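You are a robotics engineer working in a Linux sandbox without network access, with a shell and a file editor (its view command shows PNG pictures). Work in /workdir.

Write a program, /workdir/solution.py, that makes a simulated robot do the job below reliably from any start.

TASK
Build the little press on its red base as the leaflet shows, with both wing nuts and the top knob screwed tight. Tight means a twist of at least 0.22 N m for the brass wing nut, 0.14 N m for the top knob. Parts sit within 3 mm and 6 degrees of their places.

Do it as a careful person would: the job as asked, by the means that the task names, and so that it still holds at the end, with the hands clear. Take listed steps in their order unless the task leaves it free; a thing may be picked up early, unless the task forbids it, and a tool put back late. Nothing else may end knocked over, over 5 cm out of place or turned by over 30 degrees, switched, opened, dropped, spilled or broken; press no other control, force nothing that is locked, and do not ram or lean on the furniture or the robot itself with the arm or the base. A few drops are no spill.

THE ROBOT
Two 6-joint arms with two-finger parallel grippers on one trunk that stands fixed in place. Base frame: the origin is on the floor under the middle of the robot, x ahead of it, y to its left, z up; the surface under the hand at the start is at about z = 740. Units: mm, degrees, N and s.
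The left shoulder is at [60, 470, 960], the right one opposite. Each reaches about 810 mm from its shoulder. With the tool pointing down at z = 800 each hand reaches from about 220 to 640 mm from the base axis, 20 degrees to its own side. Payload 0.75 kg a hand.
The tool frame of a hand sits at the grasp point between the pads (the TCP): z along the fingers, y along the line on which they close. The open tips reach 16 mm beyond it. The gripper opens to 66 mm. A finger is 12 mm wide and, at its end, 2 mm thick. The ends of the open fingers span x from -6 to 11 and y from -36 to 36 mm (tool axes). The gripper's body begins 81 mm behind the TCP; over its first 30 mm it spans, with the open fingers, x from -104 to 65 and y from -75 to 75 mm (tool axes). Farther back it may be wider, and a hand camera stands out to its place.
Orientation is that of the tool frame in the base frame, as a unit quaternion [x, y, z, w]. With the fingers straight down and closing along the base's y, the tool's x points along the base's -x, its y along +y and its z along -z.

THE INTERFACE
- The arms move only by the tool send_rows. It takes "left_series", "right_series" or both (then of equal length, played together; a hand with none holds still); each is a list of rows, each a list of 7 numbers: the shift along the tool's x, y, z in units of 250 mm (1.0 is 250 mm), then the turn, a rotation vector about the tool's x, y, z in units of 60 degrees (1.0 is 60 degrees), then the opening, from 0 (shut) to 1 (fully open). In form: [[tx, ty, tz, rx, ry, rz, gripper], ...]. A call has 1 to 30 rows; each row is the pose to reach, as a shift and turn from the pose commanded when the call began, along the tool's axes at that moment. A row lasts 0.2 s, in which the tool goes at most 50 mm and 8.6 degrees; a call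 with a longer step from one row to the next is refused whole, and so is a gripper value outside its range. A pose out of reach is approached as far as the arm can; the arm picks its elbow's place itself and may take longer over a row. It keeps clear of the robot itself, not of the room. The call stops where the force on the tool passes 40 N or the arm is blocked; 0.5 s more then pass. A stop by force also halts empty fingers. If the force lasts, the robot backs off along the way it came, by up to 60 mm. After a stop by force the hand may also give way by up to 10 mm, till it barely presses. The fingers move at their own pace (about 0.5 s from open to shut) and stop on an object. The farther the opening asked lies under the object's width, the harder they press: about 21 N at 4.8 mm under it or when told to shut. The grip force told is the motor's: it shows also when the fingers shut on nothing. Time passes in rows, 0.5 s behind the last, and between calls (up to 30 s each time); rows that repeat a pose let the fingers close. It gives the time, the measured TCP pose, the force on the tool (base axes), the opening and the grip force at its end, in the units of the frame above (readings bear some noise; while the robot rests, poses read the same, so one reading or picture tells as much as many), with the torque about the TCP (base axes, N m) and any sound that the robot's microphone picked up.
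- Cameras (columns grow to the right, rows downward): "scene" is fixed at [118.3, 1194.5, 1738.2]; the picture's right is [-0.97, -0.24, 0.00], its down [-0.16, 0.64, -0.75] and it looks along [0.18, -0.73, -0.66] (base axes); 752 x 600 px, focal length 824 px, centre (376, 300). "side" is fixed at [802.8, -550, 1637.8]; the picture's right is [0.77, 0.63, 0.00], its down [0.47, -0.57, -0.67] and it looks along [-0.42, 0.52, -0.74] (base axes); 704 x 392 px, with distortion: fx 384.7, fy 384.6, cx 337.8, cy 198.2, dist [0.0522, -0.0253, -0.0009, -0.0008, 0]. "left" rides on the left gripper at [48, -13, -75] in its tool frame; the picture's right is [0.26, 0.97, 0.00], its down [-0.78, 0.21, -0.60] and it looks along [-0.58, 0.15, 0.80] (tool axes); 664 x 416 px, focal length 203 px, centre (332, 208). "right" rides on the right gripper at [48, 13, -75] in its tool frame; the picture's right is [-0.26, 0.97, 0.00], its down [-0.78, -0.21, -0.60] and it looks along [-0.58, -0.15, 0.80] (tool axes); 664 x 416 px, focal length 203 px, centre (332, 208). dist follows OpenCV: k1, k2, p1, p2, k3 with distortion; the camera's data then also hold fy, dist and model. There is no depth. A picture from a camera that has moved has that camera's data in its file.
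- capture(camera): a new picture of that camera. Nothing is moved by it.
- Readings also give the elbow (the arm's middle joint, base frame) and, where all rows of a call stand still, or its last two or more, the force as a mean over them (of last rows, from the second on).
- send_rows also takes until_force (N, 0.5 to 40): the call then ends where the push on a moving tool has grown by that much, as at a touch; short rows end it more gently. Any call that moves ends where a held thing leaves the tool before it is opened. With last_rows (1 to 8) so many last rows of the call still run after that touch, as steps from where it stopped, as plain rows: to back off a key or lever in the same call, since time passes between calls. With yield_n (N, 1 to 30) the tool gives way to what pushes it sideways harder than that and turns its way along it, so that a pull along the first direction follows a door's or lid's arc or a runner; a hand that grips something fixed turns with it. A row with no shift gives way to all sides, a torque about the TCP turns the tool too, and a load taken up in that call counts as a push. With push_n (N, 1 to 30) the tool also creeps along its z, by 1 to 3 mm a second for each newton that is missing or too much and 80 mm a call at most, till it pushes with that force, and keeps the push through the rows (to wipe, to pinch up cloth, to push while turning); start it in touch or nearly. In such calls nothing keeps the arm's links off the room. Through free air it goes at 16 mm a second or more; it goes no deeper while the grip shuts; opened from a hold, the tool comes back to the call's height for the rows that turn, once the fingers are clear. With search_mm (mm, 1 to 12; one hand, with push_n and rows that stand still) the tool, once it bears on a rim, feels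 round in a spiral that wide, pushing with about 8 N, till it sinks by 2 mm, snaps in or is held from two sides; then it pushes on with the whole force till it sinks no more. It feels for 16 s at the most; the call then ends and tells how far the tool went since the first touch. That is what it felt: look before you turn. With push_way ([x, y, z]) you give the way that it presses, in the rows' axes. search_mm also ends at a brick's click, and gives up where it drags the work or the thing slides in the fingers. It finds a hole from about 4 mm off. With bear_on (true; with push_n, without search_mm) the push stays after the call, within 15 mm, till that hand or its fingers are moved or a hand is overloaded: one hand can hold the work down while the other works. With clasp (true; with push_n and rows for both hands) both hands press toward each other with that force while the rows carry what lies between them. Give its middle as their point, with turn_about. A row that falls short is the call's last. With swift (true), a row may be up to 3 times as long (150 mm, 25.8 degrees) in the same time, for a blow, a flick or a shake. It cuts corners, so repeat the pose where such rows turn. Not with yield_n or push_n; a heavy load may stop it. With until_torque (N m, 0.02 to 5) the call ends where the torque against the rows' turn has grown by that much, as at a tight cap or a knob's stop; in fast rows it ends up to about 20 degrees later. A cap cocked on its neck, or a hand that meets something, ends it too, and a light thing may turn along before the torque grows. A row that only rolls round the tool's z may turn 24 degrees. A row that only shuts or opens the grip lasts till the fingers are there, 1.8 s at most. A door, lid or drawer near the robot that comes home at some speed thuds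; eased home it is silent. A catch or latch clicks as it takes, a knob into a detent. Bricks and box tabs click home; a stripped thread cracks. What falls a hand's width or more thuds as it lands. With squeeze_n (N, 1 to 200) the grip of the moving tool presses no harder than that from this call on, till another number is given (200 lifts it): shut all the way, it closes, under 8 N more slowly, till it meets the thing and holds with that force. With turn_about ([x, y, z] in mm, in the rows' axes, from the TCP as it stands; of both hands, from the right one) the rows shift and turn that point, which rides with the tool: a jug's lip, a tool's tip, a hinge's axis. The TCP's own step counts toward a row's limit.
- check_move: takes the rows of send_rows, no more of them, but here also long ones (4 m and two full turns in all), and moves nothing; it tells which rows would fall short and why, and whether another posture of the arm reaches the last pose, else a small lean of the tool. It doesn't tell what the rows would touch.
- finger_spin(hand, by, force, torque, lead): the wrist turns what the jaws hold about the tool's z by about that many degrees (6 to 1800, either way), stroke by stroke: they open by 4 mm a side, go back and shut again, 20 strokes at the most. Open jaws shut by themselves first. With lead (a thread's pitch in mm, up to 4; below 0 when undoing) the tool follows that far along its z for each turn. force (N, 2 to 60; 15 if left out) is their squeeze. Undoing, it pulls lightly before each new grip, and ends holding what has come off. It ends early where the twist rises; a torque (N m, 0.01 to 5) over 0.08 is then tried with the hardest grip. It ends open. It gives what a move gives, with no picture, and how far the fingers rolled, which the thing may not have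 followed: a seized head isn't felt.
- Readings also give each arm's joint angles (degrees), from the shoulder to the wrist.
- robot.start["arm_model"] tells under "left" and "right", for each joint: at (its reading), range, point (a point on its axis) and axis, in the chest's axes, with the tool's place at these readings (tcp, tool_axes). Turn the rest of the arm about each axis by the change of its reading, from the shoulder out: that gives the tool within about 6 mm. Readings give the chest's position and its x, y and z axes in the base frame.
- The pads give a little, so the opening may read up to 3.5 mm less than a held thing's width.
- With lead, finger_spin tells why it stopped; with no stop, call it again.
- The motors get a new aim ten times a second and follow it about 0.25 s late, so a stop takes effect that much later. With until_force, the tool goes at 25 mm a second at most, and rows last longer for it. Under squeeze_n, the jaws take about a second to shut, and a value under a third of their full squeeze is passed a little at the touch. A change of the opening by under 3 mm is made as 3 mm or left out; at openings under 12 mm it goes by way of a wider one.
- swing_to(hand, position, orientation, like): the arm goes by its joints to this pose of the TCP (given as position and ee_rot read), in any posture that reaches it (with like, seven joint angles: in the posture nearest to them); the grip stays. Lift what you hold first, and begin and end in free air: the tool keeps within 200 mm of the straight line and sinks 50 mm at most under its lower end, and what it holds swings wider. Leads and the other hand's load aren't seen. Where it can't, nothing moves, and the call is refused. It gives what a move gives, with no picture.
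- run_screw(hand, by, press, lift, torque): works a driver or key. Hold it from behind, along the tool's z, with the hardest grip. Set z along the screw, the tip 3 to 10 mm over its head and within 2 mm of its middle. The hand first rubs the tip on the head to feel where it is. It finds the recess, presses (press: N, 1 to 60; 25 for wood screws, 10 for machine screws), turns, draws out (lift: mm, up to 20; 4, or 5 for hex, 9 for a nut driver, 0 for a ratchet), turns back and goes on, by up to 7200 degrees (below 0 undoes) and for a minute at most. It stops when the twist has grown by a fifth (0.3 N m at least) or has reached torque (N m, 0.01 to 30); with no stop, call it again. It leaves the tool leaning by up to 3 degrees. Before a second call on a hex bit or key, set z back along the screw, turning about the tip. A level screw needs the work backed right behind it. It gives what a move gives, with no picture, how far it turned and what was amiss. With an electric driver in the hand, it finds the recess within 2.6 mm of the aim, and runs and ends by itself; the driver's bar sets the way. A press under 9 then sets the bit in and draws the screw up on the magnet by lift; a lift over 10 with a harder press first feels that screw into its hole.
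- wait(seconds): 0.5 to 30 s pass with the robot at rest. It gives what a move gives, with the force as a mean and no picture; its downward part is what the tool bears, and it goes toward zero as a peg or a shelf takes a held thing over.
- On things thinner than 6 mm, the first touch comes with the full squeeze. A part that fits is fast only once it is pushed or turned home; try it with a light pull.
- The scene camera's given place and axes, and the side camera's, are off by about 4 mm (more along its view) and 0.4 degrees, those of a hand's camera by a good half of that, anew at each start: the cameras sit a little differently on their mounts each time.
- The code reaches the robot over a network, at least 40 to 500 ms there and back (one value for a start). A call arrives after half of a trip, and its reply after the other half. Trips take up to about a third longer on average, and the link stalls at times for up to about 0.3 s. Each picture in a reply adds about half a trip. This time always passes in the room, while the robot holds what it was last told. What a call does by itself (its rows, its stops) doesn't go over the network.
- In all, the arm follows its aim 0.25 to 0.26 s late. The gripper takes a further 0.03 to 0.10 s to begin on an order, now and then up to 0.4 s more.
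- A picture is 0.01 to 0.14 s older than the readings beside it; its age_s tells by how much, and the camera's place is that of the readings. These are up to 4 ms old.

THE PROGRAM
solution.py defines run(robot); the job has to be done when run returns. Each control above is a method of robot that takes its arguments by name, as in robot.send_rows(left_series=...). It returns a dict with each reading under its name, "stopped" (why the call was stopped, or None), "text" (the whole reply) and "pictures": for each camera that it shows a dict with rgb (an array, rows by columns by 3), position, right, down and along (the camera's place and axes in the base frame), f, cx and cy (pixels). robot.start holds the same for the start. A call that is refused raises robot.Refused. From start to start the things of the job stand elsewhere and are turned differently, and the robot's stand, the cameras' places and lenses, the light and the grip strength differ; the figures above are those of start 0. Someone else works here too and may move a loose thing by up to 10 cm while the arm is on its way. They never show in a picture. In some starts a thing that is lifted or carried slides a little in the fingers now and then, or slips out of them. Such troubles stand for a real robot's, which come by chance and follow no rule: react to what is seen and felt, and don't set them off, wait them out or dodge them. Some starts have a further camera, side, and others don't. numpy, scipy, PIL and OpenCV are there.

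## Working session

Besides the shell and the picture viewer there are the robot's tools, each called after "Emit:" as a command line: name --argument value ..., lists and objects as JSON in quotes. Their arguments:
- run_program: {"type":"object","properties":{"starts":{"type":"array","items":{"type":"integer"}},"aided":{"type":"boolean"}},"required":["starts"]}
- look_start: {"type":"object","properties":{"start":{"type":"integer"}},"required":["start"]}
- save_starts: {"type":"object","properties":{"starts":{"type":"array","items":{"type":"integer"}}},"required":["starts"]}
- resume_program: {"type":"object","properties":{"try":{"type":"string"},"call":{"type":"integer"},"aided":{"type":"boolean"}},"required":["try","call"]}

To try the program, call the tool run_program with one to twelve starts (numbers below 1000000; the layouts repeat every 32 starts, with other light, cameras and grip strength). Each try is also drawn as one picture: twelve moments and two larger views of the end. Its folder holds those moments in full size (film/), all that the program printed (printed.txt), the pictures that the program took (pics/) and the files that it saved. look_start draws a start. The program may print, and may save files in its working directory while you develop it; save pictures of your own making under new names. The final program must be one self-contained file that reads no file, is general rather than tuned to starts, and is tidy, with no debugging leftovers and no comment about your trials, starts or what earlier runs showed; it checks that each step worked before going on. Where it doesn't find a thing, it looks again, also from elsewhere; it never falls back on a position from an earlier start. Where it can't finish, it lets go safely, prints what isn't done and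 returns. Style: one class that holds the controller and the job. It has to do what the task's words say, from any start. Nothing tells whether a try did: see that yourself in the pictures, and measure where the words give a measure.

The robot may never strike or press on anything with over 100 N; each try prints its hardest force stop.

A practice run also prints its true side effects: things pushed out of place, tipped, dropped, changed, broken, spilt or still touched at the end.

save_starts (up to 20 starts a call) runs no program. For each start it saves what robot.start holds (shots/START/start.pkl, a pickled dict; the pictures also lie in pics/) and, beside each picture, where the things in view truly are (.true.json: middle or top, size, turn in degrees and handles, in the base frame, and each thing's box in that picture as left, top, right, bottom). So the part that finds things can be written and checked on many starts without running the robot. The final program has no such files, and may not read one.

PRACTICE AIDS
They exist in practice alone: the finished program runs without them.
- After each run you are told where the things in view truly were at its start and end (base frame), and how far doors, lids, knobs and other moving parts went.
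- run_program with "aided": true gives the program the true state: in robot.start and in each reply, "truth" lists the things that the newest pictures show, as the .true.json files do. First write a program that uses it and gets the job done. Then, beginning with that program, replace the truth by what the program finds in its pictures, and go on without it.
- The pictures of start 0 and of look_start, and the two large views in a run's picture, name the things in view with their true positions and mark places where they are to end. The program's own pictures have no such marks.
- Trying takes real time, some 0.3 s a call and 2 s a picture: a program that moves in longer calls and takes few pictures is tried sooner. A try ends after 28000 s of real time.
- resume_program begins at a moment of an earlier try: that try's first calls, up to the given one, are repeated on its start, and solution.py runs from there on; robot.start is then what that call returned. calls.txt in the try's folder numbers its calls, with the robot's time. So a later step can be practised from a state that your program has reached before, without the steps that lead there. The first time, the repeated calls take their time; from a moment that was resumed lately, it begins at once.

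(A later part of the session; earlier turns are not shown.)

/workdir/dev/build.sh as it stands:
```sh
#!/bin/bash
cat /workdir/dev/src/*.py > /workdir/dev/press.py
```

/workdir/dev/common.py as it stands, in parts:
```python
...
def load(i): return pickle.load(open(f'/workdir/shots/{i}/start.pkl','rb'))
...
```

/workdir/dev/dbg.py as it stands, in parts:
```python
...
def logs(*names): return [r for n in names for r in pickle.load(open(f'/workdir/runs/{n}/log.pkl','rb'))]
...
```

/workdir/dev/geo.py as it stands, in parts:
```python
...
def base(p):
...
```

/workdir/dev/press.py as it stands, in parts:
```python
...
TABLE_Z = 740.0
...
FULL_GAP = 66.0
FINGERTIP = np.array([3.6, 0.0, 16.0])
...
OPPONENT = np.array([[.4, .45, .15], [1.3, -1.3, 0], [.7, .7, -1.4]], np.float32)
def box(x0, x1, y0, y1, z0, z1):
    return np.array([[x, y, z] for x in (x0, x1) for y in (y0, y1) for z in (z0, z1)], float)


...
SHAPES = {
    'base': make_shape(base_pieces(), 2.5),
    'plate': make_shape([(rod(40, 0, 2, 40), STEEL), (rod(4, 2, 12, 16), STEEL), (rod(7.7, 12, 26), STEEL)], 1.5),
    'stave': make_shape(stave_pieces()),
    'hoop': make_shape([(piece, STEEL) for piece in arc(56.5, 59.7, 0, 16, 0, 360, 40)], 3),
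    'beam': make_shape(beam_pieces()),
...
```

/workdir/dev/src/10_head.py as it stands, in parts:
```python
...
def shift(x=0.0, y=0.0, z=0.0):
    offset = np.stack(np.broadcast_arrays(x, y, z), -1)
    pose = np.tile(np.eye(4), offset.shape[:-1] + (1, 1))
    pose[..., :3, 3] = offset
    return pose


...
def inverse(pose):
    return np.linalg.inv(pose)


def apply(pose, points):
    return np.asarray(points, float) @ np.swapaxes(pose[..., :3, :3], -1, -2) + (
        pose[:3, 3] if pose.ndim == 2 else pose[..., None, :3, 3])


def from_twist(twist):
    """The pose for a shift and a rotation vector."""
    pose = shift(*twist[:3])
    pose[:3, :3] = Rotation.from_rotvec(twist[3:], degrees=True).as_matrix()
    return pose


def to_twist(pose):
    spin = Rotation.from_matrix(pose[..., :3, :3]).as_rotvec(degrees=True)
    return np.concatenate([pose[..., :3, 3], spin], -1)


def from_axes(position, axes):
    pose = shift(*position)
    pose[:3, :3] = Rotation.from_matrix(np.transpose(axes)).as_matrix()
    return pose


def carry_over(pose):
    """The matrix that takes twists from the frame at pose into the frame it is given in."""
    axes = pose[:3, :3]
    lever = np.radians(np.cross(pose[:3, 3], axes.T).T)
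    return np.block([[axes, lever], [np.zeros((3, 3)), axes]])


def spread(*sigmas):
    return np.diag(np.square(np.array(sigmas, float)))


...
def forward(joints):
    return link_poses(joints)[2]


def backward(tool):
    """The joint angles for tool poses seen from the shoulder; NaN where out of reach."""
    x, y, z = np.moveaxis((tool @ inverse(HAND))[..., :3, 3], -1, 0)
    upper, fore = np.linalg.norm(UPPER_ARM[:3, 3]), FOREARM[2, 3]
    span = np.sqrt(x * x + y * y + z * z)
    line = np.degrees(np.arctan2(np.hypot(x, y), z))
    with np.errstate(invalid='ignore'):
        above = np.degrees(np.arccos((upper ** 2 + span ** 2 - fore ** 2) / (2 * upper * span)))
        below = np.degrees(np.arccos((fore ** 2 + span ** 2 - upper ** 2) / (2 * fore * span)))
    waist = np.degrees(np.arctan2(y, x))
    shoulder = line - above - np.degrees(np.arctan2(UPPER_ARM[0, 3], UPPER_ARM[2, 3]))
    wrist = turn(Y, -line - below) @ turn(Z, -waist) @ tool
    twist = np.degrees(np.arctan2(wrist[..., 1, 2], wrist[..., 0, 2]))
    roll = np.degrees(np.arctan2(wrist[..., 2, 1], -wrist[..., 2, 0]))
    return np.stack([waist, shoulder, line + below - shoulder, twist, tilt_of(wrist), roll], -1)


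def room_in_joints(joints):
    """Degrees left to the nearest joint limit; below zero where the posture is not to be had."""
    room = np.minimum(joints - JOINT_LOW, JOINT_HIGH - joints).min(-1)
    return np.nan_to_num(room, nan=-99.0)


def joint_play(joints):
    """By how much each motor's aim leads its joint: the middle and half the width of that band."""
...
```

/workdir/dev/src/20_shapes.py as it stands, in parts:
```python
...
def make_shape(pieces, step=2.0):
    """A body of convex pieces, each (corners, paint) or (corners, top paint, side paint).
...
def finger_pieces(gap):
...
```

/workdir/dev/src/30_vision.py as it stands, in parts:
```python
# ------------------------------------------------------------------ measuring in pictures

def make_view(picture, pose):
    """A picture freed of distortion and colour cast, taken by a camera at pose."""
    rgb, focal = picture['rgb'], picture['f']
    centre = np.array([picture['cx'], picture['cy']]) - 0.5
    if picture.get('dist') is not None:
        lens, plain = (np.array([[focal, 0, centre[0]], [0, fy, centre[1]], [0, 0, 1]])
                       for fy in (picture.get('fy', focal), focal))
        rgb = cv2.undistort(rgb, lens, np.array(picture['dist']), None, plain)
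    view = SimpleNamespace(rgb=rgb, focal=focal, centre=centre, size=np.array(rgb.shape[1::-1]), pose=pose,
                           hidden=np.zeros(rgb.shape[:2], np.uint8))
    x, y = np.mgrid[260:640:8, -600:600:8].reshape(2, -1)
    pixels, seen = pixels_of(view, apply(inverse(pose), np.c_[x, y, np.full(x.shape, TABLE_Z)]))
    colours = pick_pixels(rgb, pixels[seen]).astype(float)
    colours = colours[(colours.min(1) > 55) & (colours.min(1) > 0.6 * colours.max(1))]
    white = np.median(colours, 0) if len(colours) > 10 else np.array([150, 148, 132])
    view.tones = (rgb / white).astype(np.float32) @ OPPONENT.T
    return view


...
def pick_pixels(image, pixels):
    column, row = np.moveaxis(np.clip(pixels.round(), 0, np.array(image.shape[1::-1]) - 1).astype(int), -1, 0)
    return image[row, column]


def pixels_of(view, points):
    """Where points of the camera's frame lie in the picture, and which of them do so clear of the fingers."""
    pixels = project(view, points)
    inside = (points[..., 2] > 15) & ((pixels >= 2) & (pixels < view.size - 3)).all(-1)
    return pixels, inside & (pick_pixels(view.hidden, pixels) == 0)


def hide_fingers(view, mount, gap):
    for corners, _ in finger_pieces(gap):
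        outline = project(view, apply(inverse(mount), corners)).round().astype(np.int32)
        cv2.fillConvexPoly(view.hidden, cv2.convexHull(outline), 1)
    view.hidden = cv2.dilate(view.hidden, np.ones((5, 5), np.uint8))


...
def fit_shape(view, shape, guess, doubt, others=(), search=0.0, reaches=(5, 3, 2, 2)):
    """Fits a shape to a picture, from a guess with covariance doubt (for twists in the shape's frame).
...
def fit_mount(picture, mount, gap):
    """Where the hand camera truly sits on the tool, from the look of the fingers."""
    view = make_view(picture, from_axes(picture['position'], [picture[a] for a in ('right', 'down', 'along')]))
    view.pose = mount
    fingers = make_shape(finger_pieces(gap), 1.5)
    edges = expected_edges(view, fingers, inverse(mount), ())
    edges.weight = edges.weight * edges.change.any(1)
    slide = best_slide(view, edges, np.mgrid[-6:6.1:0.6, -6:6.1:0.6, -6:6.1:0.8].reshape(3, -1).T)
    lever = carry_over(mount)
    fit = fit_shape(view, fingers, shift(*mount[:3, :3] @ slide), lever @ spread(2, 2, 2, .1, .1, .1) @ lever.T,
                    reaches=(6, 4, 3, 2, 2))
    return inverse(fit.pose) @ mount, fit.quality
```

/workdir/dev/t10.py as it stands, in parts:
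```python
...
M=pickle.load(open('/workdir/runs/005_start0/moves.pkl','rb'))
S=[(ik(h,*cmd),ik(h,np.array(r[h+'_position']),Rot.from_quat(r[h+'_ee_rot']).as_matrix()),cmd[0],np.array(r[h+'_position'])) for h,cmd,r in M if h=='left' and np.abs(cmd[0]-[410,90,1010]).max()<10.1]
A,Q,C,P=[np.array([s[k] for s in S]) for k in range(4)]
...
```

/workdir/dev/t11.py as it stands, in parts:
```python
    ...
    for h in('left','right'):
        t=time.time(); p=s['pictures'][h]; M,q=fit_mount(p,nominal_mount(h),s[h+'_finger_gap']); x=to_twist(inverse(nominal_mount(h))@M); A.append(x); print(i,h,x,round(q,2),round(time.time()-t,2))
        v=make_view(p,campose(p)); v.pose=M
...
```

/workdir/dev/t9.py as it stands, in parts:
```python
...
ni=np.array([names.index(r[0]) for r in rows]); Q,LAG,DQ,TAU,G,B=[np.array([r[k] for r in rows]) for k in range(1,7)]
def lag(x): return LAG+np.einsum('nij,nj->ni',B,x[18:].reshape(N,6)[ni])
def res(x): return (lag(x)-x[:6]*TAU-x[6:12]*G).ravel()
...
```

View /workdir/view/a.png

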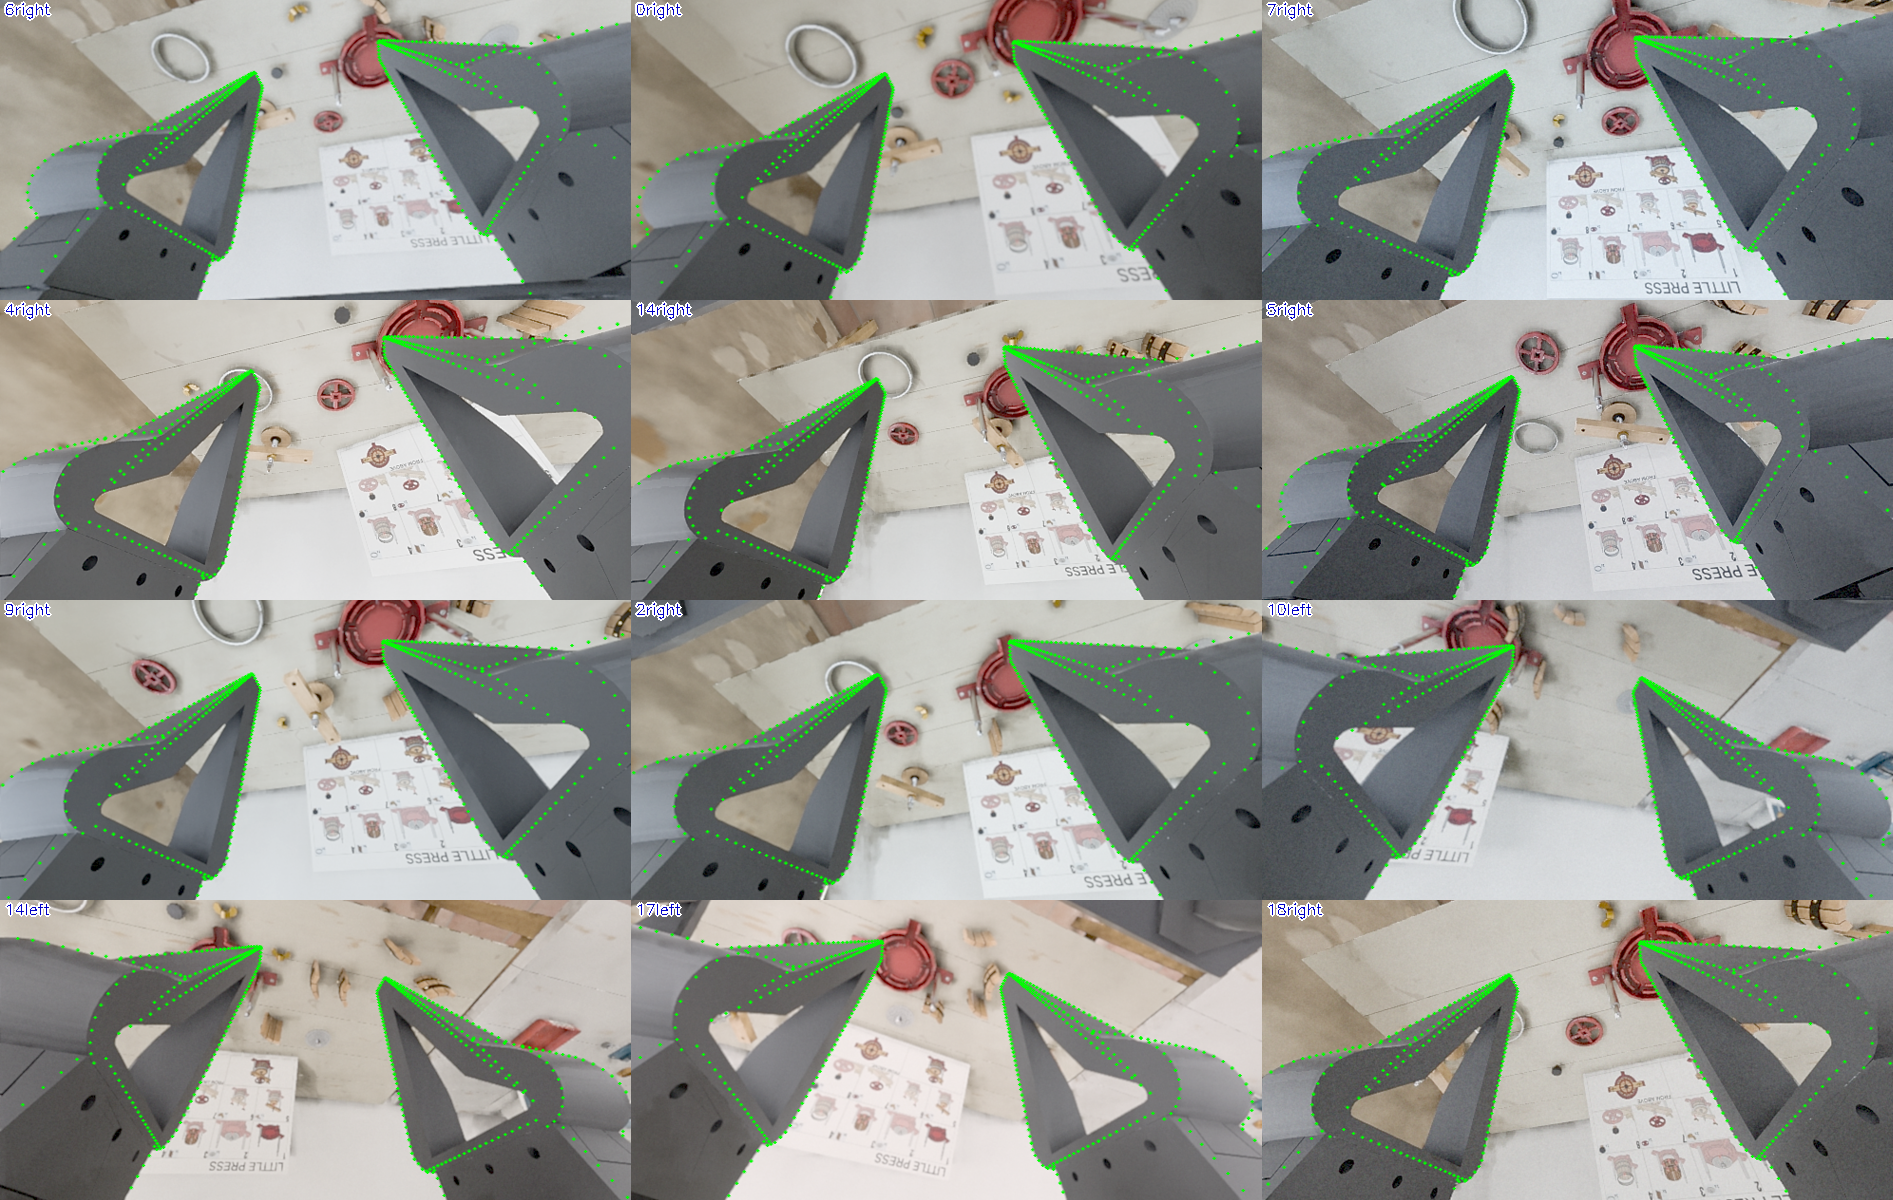

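```bash
cd /workdir/dev/src; python3 - <<'EOF'
s=open('30_vision.py').read()
s=s.replace("np.mgrid[-6:6.1:0.6, -6:6.1:0.6, -6:6.1:0.8]","np.mgrid[-6:6.1:0.6, -6:6.1:0.6, -10:10.1:1]").replace("spread(2, 2, 2, .1, .1, .1)","spread(2, 2, 2, .2, .2, .2)")
s=s.replace("    view.tones = (rgb / white).astype(np.float32) @ OPPONENT.T\n","    view.white = white\n    view.tones = (rgb / white).astype(np.float32) @ OPPONENT.T\n")
s=s.replace("make_view(picture, from_axes(picture['position'], [picture[a] for a in ('right', 'down', 'along')]))","make_view(picture, given_pose(picture))")
s=s.replace('''def make_view(picture, pose):''','''def given_pose(picture):
    return from_axes(picture['position'], [picture[axis] for axis in ('right', 'down', 'along')])


def make_view(picture, pose):''')
open('30_vision.py','w').write(s)
EOF
cat > 35_find.py <<'EOF'
# ------------------------------------------------------------------ finding things

def find_base(views):
    x, y = np.mgrid[250:700:3, -400:400:3]
    score = np.zeros(x.shape, np.float32)
    disc = np.hypot(*np.mgrid[-93:94:3, -93:94:3])
    kernel = (disc < 72) / (disc < 72).sum() - 0.5 * (disc > 80) / (disc > 80).sum()
    for view in views:
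        pixels, seen = pixels_of(view, apply(inverse(view.pose), np.stack([x, y, np.full(x.shape, TABLE_Z + 18)], -1)))
        c = np.log(pick_pixels(view.rgb, pixels) / view.white + 0.05)
        red = np.clip((c[..., 0] - c[..., 1] - 0.35 - np.maximum(c[..., 1] - c[..., 2], 0)) / 0.25, 0, 1) * seen
        score += cv2.filter2D(red.astype(np.float32), -1, kernel)
    best = np.unravel_index(score.argmax(), score.shape)
    return shift(x[best], y[best], TABLE_Z), score.max() / len(views)


EOF
cat > 40_room.py <<'EOF'
# ------------------------------------------------------------------ room to move

MAP_CORNER, MAP_CELL, MAP_SIZE = np.array([120, -900]), 2.0, (440, 900)
MARGINS = np.array([0, 2, 4, 6, 9, 12, 16, 22])


def height_map(bodies):
    """For each of the margins, the height above which a point keeps that far from all bodies."""
    heights = np.zeros(MAP_SIZE, np.float32)
    pieces = [apply(pose, piece) for shape, pose in bodies for piece in shape.pieces]
    for corners in sorted(pieces, key=lambda corners: corners[:, 2].max()):
        cells = ((corners[:, :2] - MAP_CORNER) / MAP_CELL)[:, ::-1]
        cv2.fillConvexPoly(heights, cv2.convexHull((cells * 16).round().astype(np.int32)),
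                           float(corners[:, 2].max()), shift=4)
    layers = []
    for margin in MARGINS:
        size = 2 * int(margin / MAP_CELL) + 1
        layers.append(cv2.dilate(heights, cv2.getStructuringElement(cv2.MORPH_ELLIPSE, (size, size))) + margin)
    return np.stack(layers, -1).astype(np.int16)


def clearance(layers, points):
    """How far each cloud of points (the last but one axis) keeps from the bodies; -2 if it meets one."""
    cells = np.clip(((points[..., :2] - MAP_CORNER) / MAP_CELL).round().astype(int), 0, np.array(MAP_SIZE) - 1)
    clear = (points[..., 2:] >= layers[cells[..., 0], cells[..., 1]]).all(-2).sum(-1)
    return np.r_[-2, MARGINS][clear]


def grid_in(x0, x1, y0, y1, z0, z1, step):
    """Points all over the surface of a box."""
    bounds = np.array([[x0, x1], [y0, y1], [z0, z1]], float)
    axes = [np.linspace(low, high, int(np.ceil((high - low) / step)) + 1) for low, high in bounds]
    points = np.stack(np.meshgrid(*axes), -1).reshape(-1, 3)
    return points[(points[:, :, None] == bounds).any((1, 2))]


ONE_FINGER = make_shape(finger_pieces(0)[:3], 7).points
ONE_FINGER = np.vstack([ONE_FINGER[ONE_FINGER[:, 2] > -60], box(-1.25, 8.5, 0, 1.6, 16, 16)[::2]])
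HAND_BODY = np.vstack([grid_in(-46, 21, -77, 77, -105, -75, 14), grid_in(20, 66, -28, 28, -97, -67, 14),
                       grid_in(-111, -46, -24, 24, -138, -87, 16), grid_in(-40, 36, -36, 36, -230, -130, 25)])


def hand_points(gap):
    finger = ONE_FINGER + (0, gap / 2, 0)
    return np.vstack([finger, finger * (1, -1, 1), HAND_BODY])


EOF
cat > 60_control.py <<'EOF'
# ------------------------------------------------------------------ the controller and the job

class Setback(Exception):
    """A step that did not work."""


class PressBuilder:
    def __init__(self, robot):
        self.robot = robot
        self.arms = [self.make_arm(side, robot.start) for side in ('left', 'right')]
        self.base = None
        self.parts = []

    # -------------------------------------------------------------- arms and their calibration

    @staticmethod
    def read_pose(reply, side):
        pose = shift(*reply[side + '_position'])
        pose[:3, :3] = Rotation.from_quat(reply[side + '_ee_rot']).as_matrix()
        return pose

    def make_arm(self, side, start):
        shoulder = shift(*np.add(start['chest position'], start['arm_model'][side]['point'][1]))
        tool, picture, gap = self.read_pose(start, side), start['pictures'][side], start[side + '_finger_gap']
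        given_mount = inverse(tool) @ given_pose(picture)
        mount, _ = fit_mount(picture, given_mount, gap)
        joints = backward(inverse(shoulder) @ tool)
        return SimpleNamespace(
            side=side, sign=np.sign(shoulder[1, 3]), shoulder=shoulder, given_mount=given_mount, seen_mount=mount,
            stand=shoulder, offsets=np.zeros(6), mount=mount, errors=np.zeros(15), sightings=[],
            joints=joints, aim=joints + joint_play(joints)[0], gap=gap, opening=1.0, reply=start,
            held=None, grip=None)

    @staticmethod
    def tool_pose(arm, joints=None):
        return arm.stand @ forward((arm.joints if joints is None else joints) + arm.offsets)

    @staticmethod
    def joints_for(arm, tool):
        return backward(inverse(arm.stand) @ tool) - arm.offsets

    def calibrate(self, arm):
        """Fits the joints' zeros, the arm's stand and the camera's turn to all sightings of the base."""
        joints, seen, weights = (np.array(column) for column in zip(*arm.sightings))
        usual = np.array([1.5, 1.5, 1.5, 3, 2, 2, 7, 7, 5, .5, .5, .1, .2, .2, .2])

        def misfit(errors):
            arm.offsets, arm.stand = errors[:6], arm.shoulder @ from_twist(errors[6:12])
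            arm.mount = shift(*FINGERTIP) @ from_twist(np.r_[0, 0, 0, errors[12:]]) @ shift(*-FINGERTIP) @ arm.seen_mount
            gaps = to_twist(inverse(self.base) @ self.tool_pose(arm, joints) @ arm.mount @ seen)
            gaps = np.einsum('nij,nj->ni', weights, gaps)
            return np.r_[(gaps / (1 + np.square(gaps).sum(1, keepdims=True) / 200) ** 0.25).ravel(), errors / usual]

        arm.errors = least_squares(misfit, arm.errors, x_scale=usual, max_nfev=20).x
        misfit(arm.errors)

    # -------------------------------------------------------------- moving

    def send(self, arm, aims, hold=0, quick_roll=False, **options):
        """Plays the motors' aims as rows. Returns why the arm stopped short, or None."""
        poses, last = [], arm.aim
        for aim in aims:
            for count in range(1, 200):
                steps = forward(np.linspace(last, aim, count + 1))
                strides = to_twist(inverse(steps[:-1]) @ steps[1:])
                if (np.linalg.norm(strides[:, :3], axis=1).max() < 45
                        and np.linalg.norm(strides[:, 3:], axis=1).max() < (22 if quick_roll else 8.3)):
                    break
            poses += list(steps[1:])
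            last = aim
        poses += poses[-1:] * hold
        origin = forward(arm.aim)
        for first in range(0, len(poses), 30):
            twists = to_twist(inverse(origin) @ np.array(poses[first:first + 30])) / np.repeat([250, 60], 3)
            rows = [[*map(float, twist), float(arm.opening)] for twist in twists]
            self.take_readings(arm, self.robot.send_rows(**{arm.side + '_series': rows}, **options))
            if arm.reply['stopped']:
                arm.aim = arm.joints.copy()
                return arm.reply['stopped']
            origin = poses[first + len(rows) - 1]
        arm.aim = last
        return None

    def take_readings(self, arm, reply):
        arm.reply, arm.gap = reply, reply[arm.side + '_finger_gap']
        arm.joints = backward(inverse(arm.shoulder) @ self.read_pose(reply, arm.side))

    def drive(self, arm, path, free=True, **options):
        """Takes the joints along a path, leading each by the play that its friction leaves."""
        middle, half = joint_play(arm.joints)
        side = np.clip((arm.aim - arm.joints - middle) / half, -1, 1)
        aims, last = [], arm.joints
        for joints in path:
            side = np.where(np.abs(joints - last) > 0.02, np.sign(joints - last), side)
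            middle, half = joint_play(joints)
            aims.append(joints + middle + side * half)
            last = joints
        stopped = self.send(arm, aims, **options)
        if free and not stopped:
            arm.aim = arm.aim + arm.joints - last
        return stopped

    def straight(self, arm, goal, stride=25.0):
        """The joints along a straight line from where the tool is."""
        start = self.tool_pose(arm)
        spin = to_twist(inverse(start) @ goal)[3:]
        way = goal[:3, 3] - start[:3, 3]
        count = int(max(np.linalg.norm(way) / stride, np.linalg.norm(spin) / 7)) + 1
        poses = [shift(*way * k) @ start @ from_twist(np.r_[0, 0, 0, spin * k]) for k in np.arange(1, count + 1) / count]
        path = self.joints_for(arm, np.array(poses))
        if room_in_joints(path).min() < -8:
            raise Setback('out of reach')
        return path

    def set_gap(self, arm, gap, **options):
        arm.opening = float(np.clip(gap / FULL_GAP, 0, 1))
        self.send(arm, [arm.aim], **options)

    def look(self, arm):
        picture = self.robot.capture(camera=arm.side)['pictures'][arm.side]
        joints = backward(inverse(arm.shoulder) @ given_pose(picture) @ inverse(arm.given_mount))
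        arm.aim, arm.joints = arm.aim + joints - arm.joints, joints
        view = make_view(picture, self.tool_pose(arm) @ arm.mount)
        hide_fingers(view, arm.mount, arm.gap)
        return view

    def sight_base(self, arm, view, others=()):
        """Measures the base in a hand's picture and refines that arm's calibration with it."""
        known = len(arm.sightings) >= 3
        fit = fit_shape(view, SHAPES['base'], self.base, spread(20, 20, 20, 5, 5, 5), others,
                        search=8 if known else 50, reaches=(4, 3, 2, 2) if known else (10, 7, 5, 3, 2, 2))
        if fit.quality > 0.4 and fit.weight > 60:
            seen = inverse(view.pose) @ fit.pose
            lever = carry_over(inverse(seen))
            doubt = inverse(fit.knowledge + 1e-3 * np.eye(6)) + lever @ spread(.4, .4, .4, .1, .1, .1) @ lever.T
            arm.sightings.append((arm.joints, seen, inverse(np.linalg.cholesky(doubt))))
            self.calibrate(arm)
            view.pose = self.tool_pose(arm) @ arm.mount
            fit.pose = view.pose @ seen
        return fit

EOF
../build.sh; cd ..; cat > t12.py <<'EOF'
from dbg import *
import sys
class Fake:
    def __init__(s,i): s.start=load(i)
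    def capture(s,camera): return s.cur
for run,i in (('005_start0',0),('006_start0',0),('006_start5',5),('006_start11',11),('006_start14',14)):
    L=logs(run); r=Fake(i); b=PressBuilder(r)
    fixed=[make_view(x['pictures'][x['cam']],given_pose(x['pictures'][x['cam']])) for x in L if x['cam'] in('scene','side')]
    b.base,sc=find_base(fixed); F=[fit_shape(v,SHAPES['base'],b.base,spread(10,10,5,.5,.5,.5),search=15) for v in fixed]
    print(run,b.base[:2,3],sc,[(f.pose[:3,3],round(f.quality,2)) for f in F])
    b.base=shift(*np.mean([f.pose[:2,3] for f in F],0),TABLE_Z)
    for x in L:
        if x['cam'] not in('left','right') or x['tag'] in('grip','aim','fingers','leaflet'): continue
        arm=b.arms[x['cam']=='right']; r.cur=x; b.take_readings(arm,x); t=time.time(); v=b.look(arm); before=v.pose; n=len(arm.sightings)
        if room_in_joints(arm.joints)<-10: continue
        f=b.sight_base(arm,v)
        if f.weight: print(' ',arm.side,x['tag'],'q %.2f w %d'%(f.quality,f.weight),'pred',to_twist(inverse(b.base)@before@inverse(v.pose)@f.pose),'post',to_twist(inverse(b.base)@f.pose),len(arm.sightings)>n,'%.1fs'%(time.time()-t))
    for arm in b.arms: print(arm.errors)
EOF
python3 t12.py
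```

```text
005_start0 [445. 128.] 0.142201 [(array([459.48, 120.28, 742.72]), np.float64(0.16))]
  left base q 0.14 w 389 pred [-26.78 -30.56 -16.03  -1.01  -0.53   0.87] post [-26.78 -30.56 -16.03  -1.01  -0.53   0.87] False 0.3s
  left base q 0.25 w 349 pred [-33.2  -45.61  13.25   0.01   1.69   0.91] post [-33.2  -45.61  13.25   0.01   1.69   0.91] False 0.3s
  left base q 0.17 w 390 pred [-34.14 -43.94 -12.87  -1.09   0.46  -2.79] post [-34.14 -43.94 -12.87  -1.09   0.46  -2.79] False 0.3s
  left base q 0.13 w 381 pred [-17.41 -32.67 -24.37  -1.81  -1.07  -1.15] post [-17.41 -32.67 -24.37  -1.81  -1.07  -1.15] False 0.3s
  left base q 0.20 w 311 pred [-43.38 -20.47  18.21  -1.24   0.15  -0.22] post [-43.38 -20.47  18.21  -1.24   0.15  -0.22] False 0.3s
  left base q 0.11 w 360 pred [12.76 16.33 -4.06  0.26 -3.38  1.37] post [12.76 16.33 -4.06  0.26 -3.38  1.37] False 0.3s
  left stud q 0.11 w 497 pred [  8.97  54.55 -13.49  -1.1    1.15  -2.48] post [  8.97  54.55 -13.49  -1.1    1.15  -2.48] False 0.3s
  left stud q 0.20 w 375 pred [-48.18 -26.52   1.4    0.07  -0.45   0.49] post [-48.18 -26.52   1.4    0.07  -0.45   0.49] False 0.3s
  left base q 0.15 w 366 pred [-17.45 -51.31 -36.24  -0.89  -4.14  -0.98] post [-17.45 -51.31 -36.24  -0.89  -4.14  -0.98] False 0.3s
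  left base q 0.08 w 345 pred [-20.42 -12.29 -13.38   1.81   1.67   1.21] post [-20.42 -12.29 -13.38   1.81   1.67   1.21] False 0.3s
  left base q 0.07 w 375 pred [-17.88 -17.31 -31.84  -0.48  -1.52  -0.42] post [-17.88 -17.31 -31.84  -0.48  -1.52  -0.42] False 0.3s
  left plate q 0.05 w 202 pred [12.97  9.83 -2.19 -0.19  0.88  0.7 ] post [12.97  9.83 -2.19 -0.19  0.88  0.7 ] False 0.2s
  left stave q 0.13 w 260 pred [ 5.55 -5.65 20.23  2.21  0.58  0.96] post [ 5.55 -5.65 20.23  2.21  0.58  0.96] False 0.2s
  right nut q 0.20 w 297 pred [-20.99 -20.17 -32.66   2.34   0.73  -4.29] post [-20.99 -20.17 -32.66   2.34   0.73  -4.29] False 0.2s
  right nut q 0.08 w 161 pred [ 45.86 -25.53  10.97   0.38   1.55   4.14] post [ 45.86 -25.53  10.97   0.38   1.55   4.14] False 0.1s
  right nut q 0.30 w 115 pred [-49.98   9.96  -5.91  -4.73  -1.16   0.85] post [-49.98   9.96  -5.91  -4.73  -1.16   0.85] False 0.2s
  right spindle q 0.13 w 313 pred [39.08 26.77  2.46 -2.92  1.77 -0.47] post [39.08 26.77  2.46 -2.92  1.77 -0.47] False 0.2s
  right base q 0.17 w 357 pred [-20.54 -28.2  -28.13  -8.13   1.85  -2.66] post [-20.54 -28.2  -28.13  -8.13   1.85  -2.66] False 0.2s
  right base q 0.18 w 384 pred [ -6.76 -50.29 -18.13  -0.76  -4.45   0.94] post [ -6.76 -50.29 -18.13  -0.76  -4.45   0.94] False 0.2s
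  right base q 0.13 w 344 pred [-46.33 -30.16 -28.36  -1.26  -1.06   2.84] post [-46.33 -30.16 -28.36  -1.26  -1.06   2.84] False 0.2s
  right base q 0.24 w 351 pred [-20.32  -6.77 -23.26  -0.46  -2.35  -0.59] post [-20.32  -6.77 -23.26  -0.46  -2.35  -0.59] False 0.2s
[0. 0. 0. 0. 0. 0. 0. 0. 0. 0. 0. 0. 0. 0. 0.]
[0. 0. 0. 0. 0. 0. 0. 0. 0. 0. 0. 0. 0. 0. 0.]
006_start0 [412.  56.] 0.4422364 [(array([408.24,  39.69, 744.55]), np.float64(0.21)), (array([411.39,  53.46, 742.93]), np.float64(0.62))]
  left survey q 0.61 w 380 pred [-24.21  18.59 -25.52   3.51   0.55  -3.1 ] post [-0.16  0.33  0.17  0.07  0.02 -0.02] True 0.2s
  left survey q 0.57 w 62 pred [ 1.59 -4.75 -3.58  1.4  -0.6   2.43] post [ 1.46 -3.54 -3.69  1.37 -0.56  2.36] True 0.1s
  left survey q 0.63 w 358 pred [-1.46  1.94 -0.08  0.15 -0.14 -0.1 ] post [-0.15  0.21  0.05  0.01 -0.11 -0.06] True 0.2s
  left survey q 0.73 w 398 pred [ 0.71 -0.98  0.81 -0.28  0.08 -0.06] post [ 0.09 -0.15  0.05 -0.06  0.04 -0.03] True 0.1s
  left survey q 0.70 w 383 pred [ 0.74 -0.07  0.49  0.41  0.08  0.2 ] post [ 0.13 -0.03  0.24  0.31  0.11  0.16] True 0.1s
  left survey q 0.73 w 361 pred [ 0.14  0.81  0.16 -0.05  0.13 -0.09] post [ 0.04  0.39  0.12 -0.06  0.12 -0.07] True 0.1s
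  right survey q 0.55 w 63 pred [-19.3    3.68 -19.92   2.69  -0.73   0.74] post [ 3.55  7.53  1.02  3.85 -2.06 -0.64] True 0.1s
  right survey q 0.48 w 358 pred [ 4.84  3.53  2.11 -0.63 -0.92  0.7 ] post [ 0.16  0.1  -0.07 -0.05 -0.01 -0.  ] True 0.2s
  right survey q 0.58 w 318 pred [ 2.59 -2.55  3.51 -0.22 -0.03  0.44] post [-0.01 -0.21  0.33 -0.11  0.08  0.22] True 0.2s
  right survey q 0.63 w 371 pred [ 0.51 -1.5   1.25 -0.04  0.28  0.12] post [ 0.17 -0.31  0.19  0.06  0.16  0.15] True 0.1s
  right survey q 0.56 w 359 pred [-0.91 -0.16 -1.13  0.44 -0.31 -0.21] post [-0.76  0.43 -0.98  0.42 -0.23 -0.17] True 0.1s
[ 0.99  0.08 -0.02 -3.46 -0.52 -0.86 -1.2  -0.54 -0.96 -0.35 -0.08  0.   -0.01 -0.03 -0.02]
[-0.48  0.57 -0.19  2.38 -1.19  1.01 -4.3  -8.25  2.65  0.09 -0.19 -0.    0.1   0.06  0.02]
006_start5 [463. -61.] 0.47405958 [(array([457.95, -51.92, 740.4 ]), np.float64(0.38)), (array([463.6 , -57.83, 741.36]), np.float64(0.71))]
  left survey q 0.28 w 123 pred [ 4.48 19.57 -7.    0.93 -3.7   0.95] post [ 4.48 19.57 -7.    0.93 -3.7   0.95] False 0.1s
  left survey q 0.59 w 209 pred [ 9.98 -4.72 -9.35 -0.73  3.22  2.82] post [ 0.09 -0.26 -0.2   0.03  0.11  0.01] True 0.1s
  left survey q 0.74 w 367 pred [-0.84 10.9   8.62  0.47 -0.62 -0.8 ] post [-0.35  0.5   0.27 -0.1  -0.17 -0.23] True 0.2s
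  left survey q 0.76 w 378 pred [ 0.88  1.48  1.53 -0.09 -0.48 -0.16] post [ 0.16  0.    0.16 -0.08 -0.17 -0.11] True 0.2s
  left survey q 0.80 w 378 pred [ 0.75  0.57  0.17  0.06 -0.45  0.09] post [ 0.27  0.03 -0.03 -0.02 -0.23  0.01] True 0.1s
  left survey q 0.71 w 339 pred [ 0.54  1.44 -0.07  0.16  0.07  0.1 ] post [0.22 0.63 0.08 0.07 0.09 0.07] True 0.1s
  right survey q 0.72 w 344 pred [-37.42  11.48  -7.97  -1.01  -1.41   6.12] post [ 0.13  0.41 -0.15  0.13 -0.07  0.04] True 0.2s
  right survey q 0.70 w 320 pred [ 1.69 -6.57 -1.3  -0.77  0.01 -0.35] post [-0.15 -1.27  0.58 -0.24  0.08 -0.07] True 0.2s
  right survey q 0.73 w 368 pred [ 2.41  1.04  0.46 -0.08 -0.34  0.06] post [ 0.19  0.18 -0.05 -0.05 -0.03  0.07] True 0.2s
  right survey q 0.79 w 401 pred [-0.2  -0.21 -0.1  -0.16 -0.1   0.11] post [-0.07  0.03 -0.01 -0.03 -0.02  0.09] True 0.1s
  right survey q 0.82 w 384 pred [-1.65 -0.03  0.18 -0.01 -0.18 -0.05] post [-0.46  0.11 -0.   -0.01 -0.17 -0.01] True 0.1s
  right survey q 0.80 w 378 pred [ 0.13 -0.27  0.72 -0.28  0.26  0.05] post [ 0.16 -0.04  0.5  -0.19  0.16  0.05] True 0.1s
[ -0.11  -0.17  -0.45   0.15  -2.55   2.04 -10.16  -2.35  -0.8   -0.04   0.44  -0.     0.1    0.05   0.02]
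[-0.61 -0.13  0.08  1.36  1.04  4.86  4.31 -5.44  0.89  0.03  0.32 -0.   -0.12 -0.08  0.03]
006_start11 [ 406. -145.] 0.48792416 [(array([ 410.06, -138.33,  743.52]), np.float64(0.34)), (array([ 409.38, -144.95,  737.86]), np.float64(0.66))]
  left survey q 0.71 w 335 pred [ -9.47   5.26 -14.9    2.09   1.24  -0.87] post [-0.08  0.19  0.01  0.12  0.07 -0.02] True 0.2s
  left survey q 0.74 w 318 pred [ 1.37  1.11 -0.77 -0.03 -0.1  -0.2 ] post [-0.07 -0.09  0.05 -0.1  -0.05 -0.12] True 0.2s
  left survey q 0.81 w 359 pred [ 0.72 -0.79  1.16  0.17 -0.27  0.05] post [-0.02 -0.14  0.51  0.14 -0.13  0.03] True 0.2s
  left survey q 0.75 w 346 pred [ 0.14 -0.39  0.51 -0.09  0.16 -0.18] post [ 0.16 -0.05  0.33 -0.04  0.12 -0.14] True 0.3s
  right survey q 0.70 w 319 pred [ 1.02 -3.62  5.67  1.32  0.95 -0.69] post [ 0.    0.09 -0.05  0.04  0.02  0.02] True 0.4s
  right survey q 0.64 w 276 pred [-0.99  2.39  1.17  0.45  0.27 -0.18] post [-0.09  0.14  0.34  0.12  0.17 -0.21] True 0.3s
  right survey q 0.77 w 363 pred [-1.81 -1.22  0.74 -0.34 -0.04 -0.14] post [-0.21 -0.32  0.58 -0.2  -0.08 -0.09] True 0.4s
  right survey q 0.78 w 379 pred [ 0.78 -0.47  0.4  -0.09 -0.25 -0.01] post [ 0.21 -0.09  0.06 -0.01 -0.1  -0.01] True 0.2s
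  right survey q 0.69 w 351 pred [ 0.86  0.58 -0.55  0.07 -0.55 -0.03] post [ 0.35  0.2  -0.4   0.05 -0.36 -0.02] True 0.2s
  right survey q 0.79 w 332 pred [ 0.    0.24  0.08  0.26 -0.06 -0.13] post [-0.03  0.16  0.06  0.24 -0.05 -0.11] True 0.3s
[ 0.45 -0.47 -0.31 -1.01 -1.35 -0.2  -7.62  6.29 -3.32 -0.02  0.2   0.   -0.06 -0.02 -0.  ]
[ 0.11 -0.34  0.58 -1.09 -1.49 -0.29 -2.97 11.25  2.95 -0.33  0.27  0.    0.05  0.03 -0.  ]
006_start14 [517.  11.] 0.61279744 [(array([516.87,   8.95, 743.85]), np.float64(0.74)), (array([516.31,   0.52, 740.76]), np.float64(0.73))]
  left survey q 0.34 w 84 pred [-0.16  2.23  0.82 -0.3   3.05  1.44] post [-0.16  2.23  0.82 -0.3   3.05  1.44] False 0.1s
  left survey q 0.52 w 326 pred [ 1.02 -4.97  8.29 -1.02 -0.6   0.91] post [ 0.18 -0.26 -0.16 -0.03 -0.04  0.03] True 0.4s
  left survey q 0.64 w 382 pred [ 4.38 -7.69 -6.56  0.06 -0.58  0.47] post [ 1.05 -4.66 -3.93 -0.07 -0.19  0.35] True 0.4s
  left survey q 0.60 w 386 pred [ 0.41  0.02  0.43  0.18 -0.42  0.12] post [ 0.3  -0.05 -0.07  0.06 -0.26  0.12] True 0.4s
  left survey q 0.63 w 390 pred [ 0.04  0.23  1.64  0.13 -0.02 -0.07] post [-0.04 -0.16  0.63  0.06  0.04 -0.09] True 0.3s
  left survey q 0.62 w 340 pred [ 0.16  1.13  1.29  0.28  0.2  -0.14] post [-0.02  0.3   0.63  0.11  0.14 -0.08] True 0.3s
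  right survey q 0.68 w 168 pred [-12.2    8.66  -4.91   1.43  -0.05   1.75] post [ 0.23  2.06  0.11  0.99 -0.37  0.58] True 0.2s
  right survey q 0.56 w 332 pred [-3.82 -6.12  6.31 -0.37 -0.51  0.33] post [-1.01 -1.15  0.73 -0.11  0.02  0.15] True 0.4s
  right survey q 0.73 w 396 pred [-1.35  2.43 -0.71  0.34 -0.08 -0.26] post [ 0.1   1.1  -0.69  0.14 -0.17 -0.24] True 0.4s
  right survey q 0.73 w 377 pred [ 0.07  0.22  3.38  0.03 -0.11  0.14] post [-0.27 -0.05  0.65 -0.01  0.02  0.06] True 0.3s
  right survey q 0.74 w 401 pred [ 0.37 -0.49  1.18  0.17 -0.08 -0.07] post [ 0.11 -0.1   0.2   0.08 -0.04 -0.03] True 0.3s
  right survey q 0.70 w 355 pred [-0.08 -1.99  0.09 -0.11  0.03  0.11] post [-0.17 -0.97  0.05 -0.03  0.01  0.06] True 0.3s
[-0.06 -0.25  0.11  0.25  0.91  0.71  9.46  3.75 -0.76  0.06  0.11 -0.   -0.11 -0.13  0.01]
[-0.23  0.69 -0.06  0.18 -0.29  1.07  4.93  5.27  2.75 -0.07 -0.26 -0.    0.17  0.04  0.02]
```

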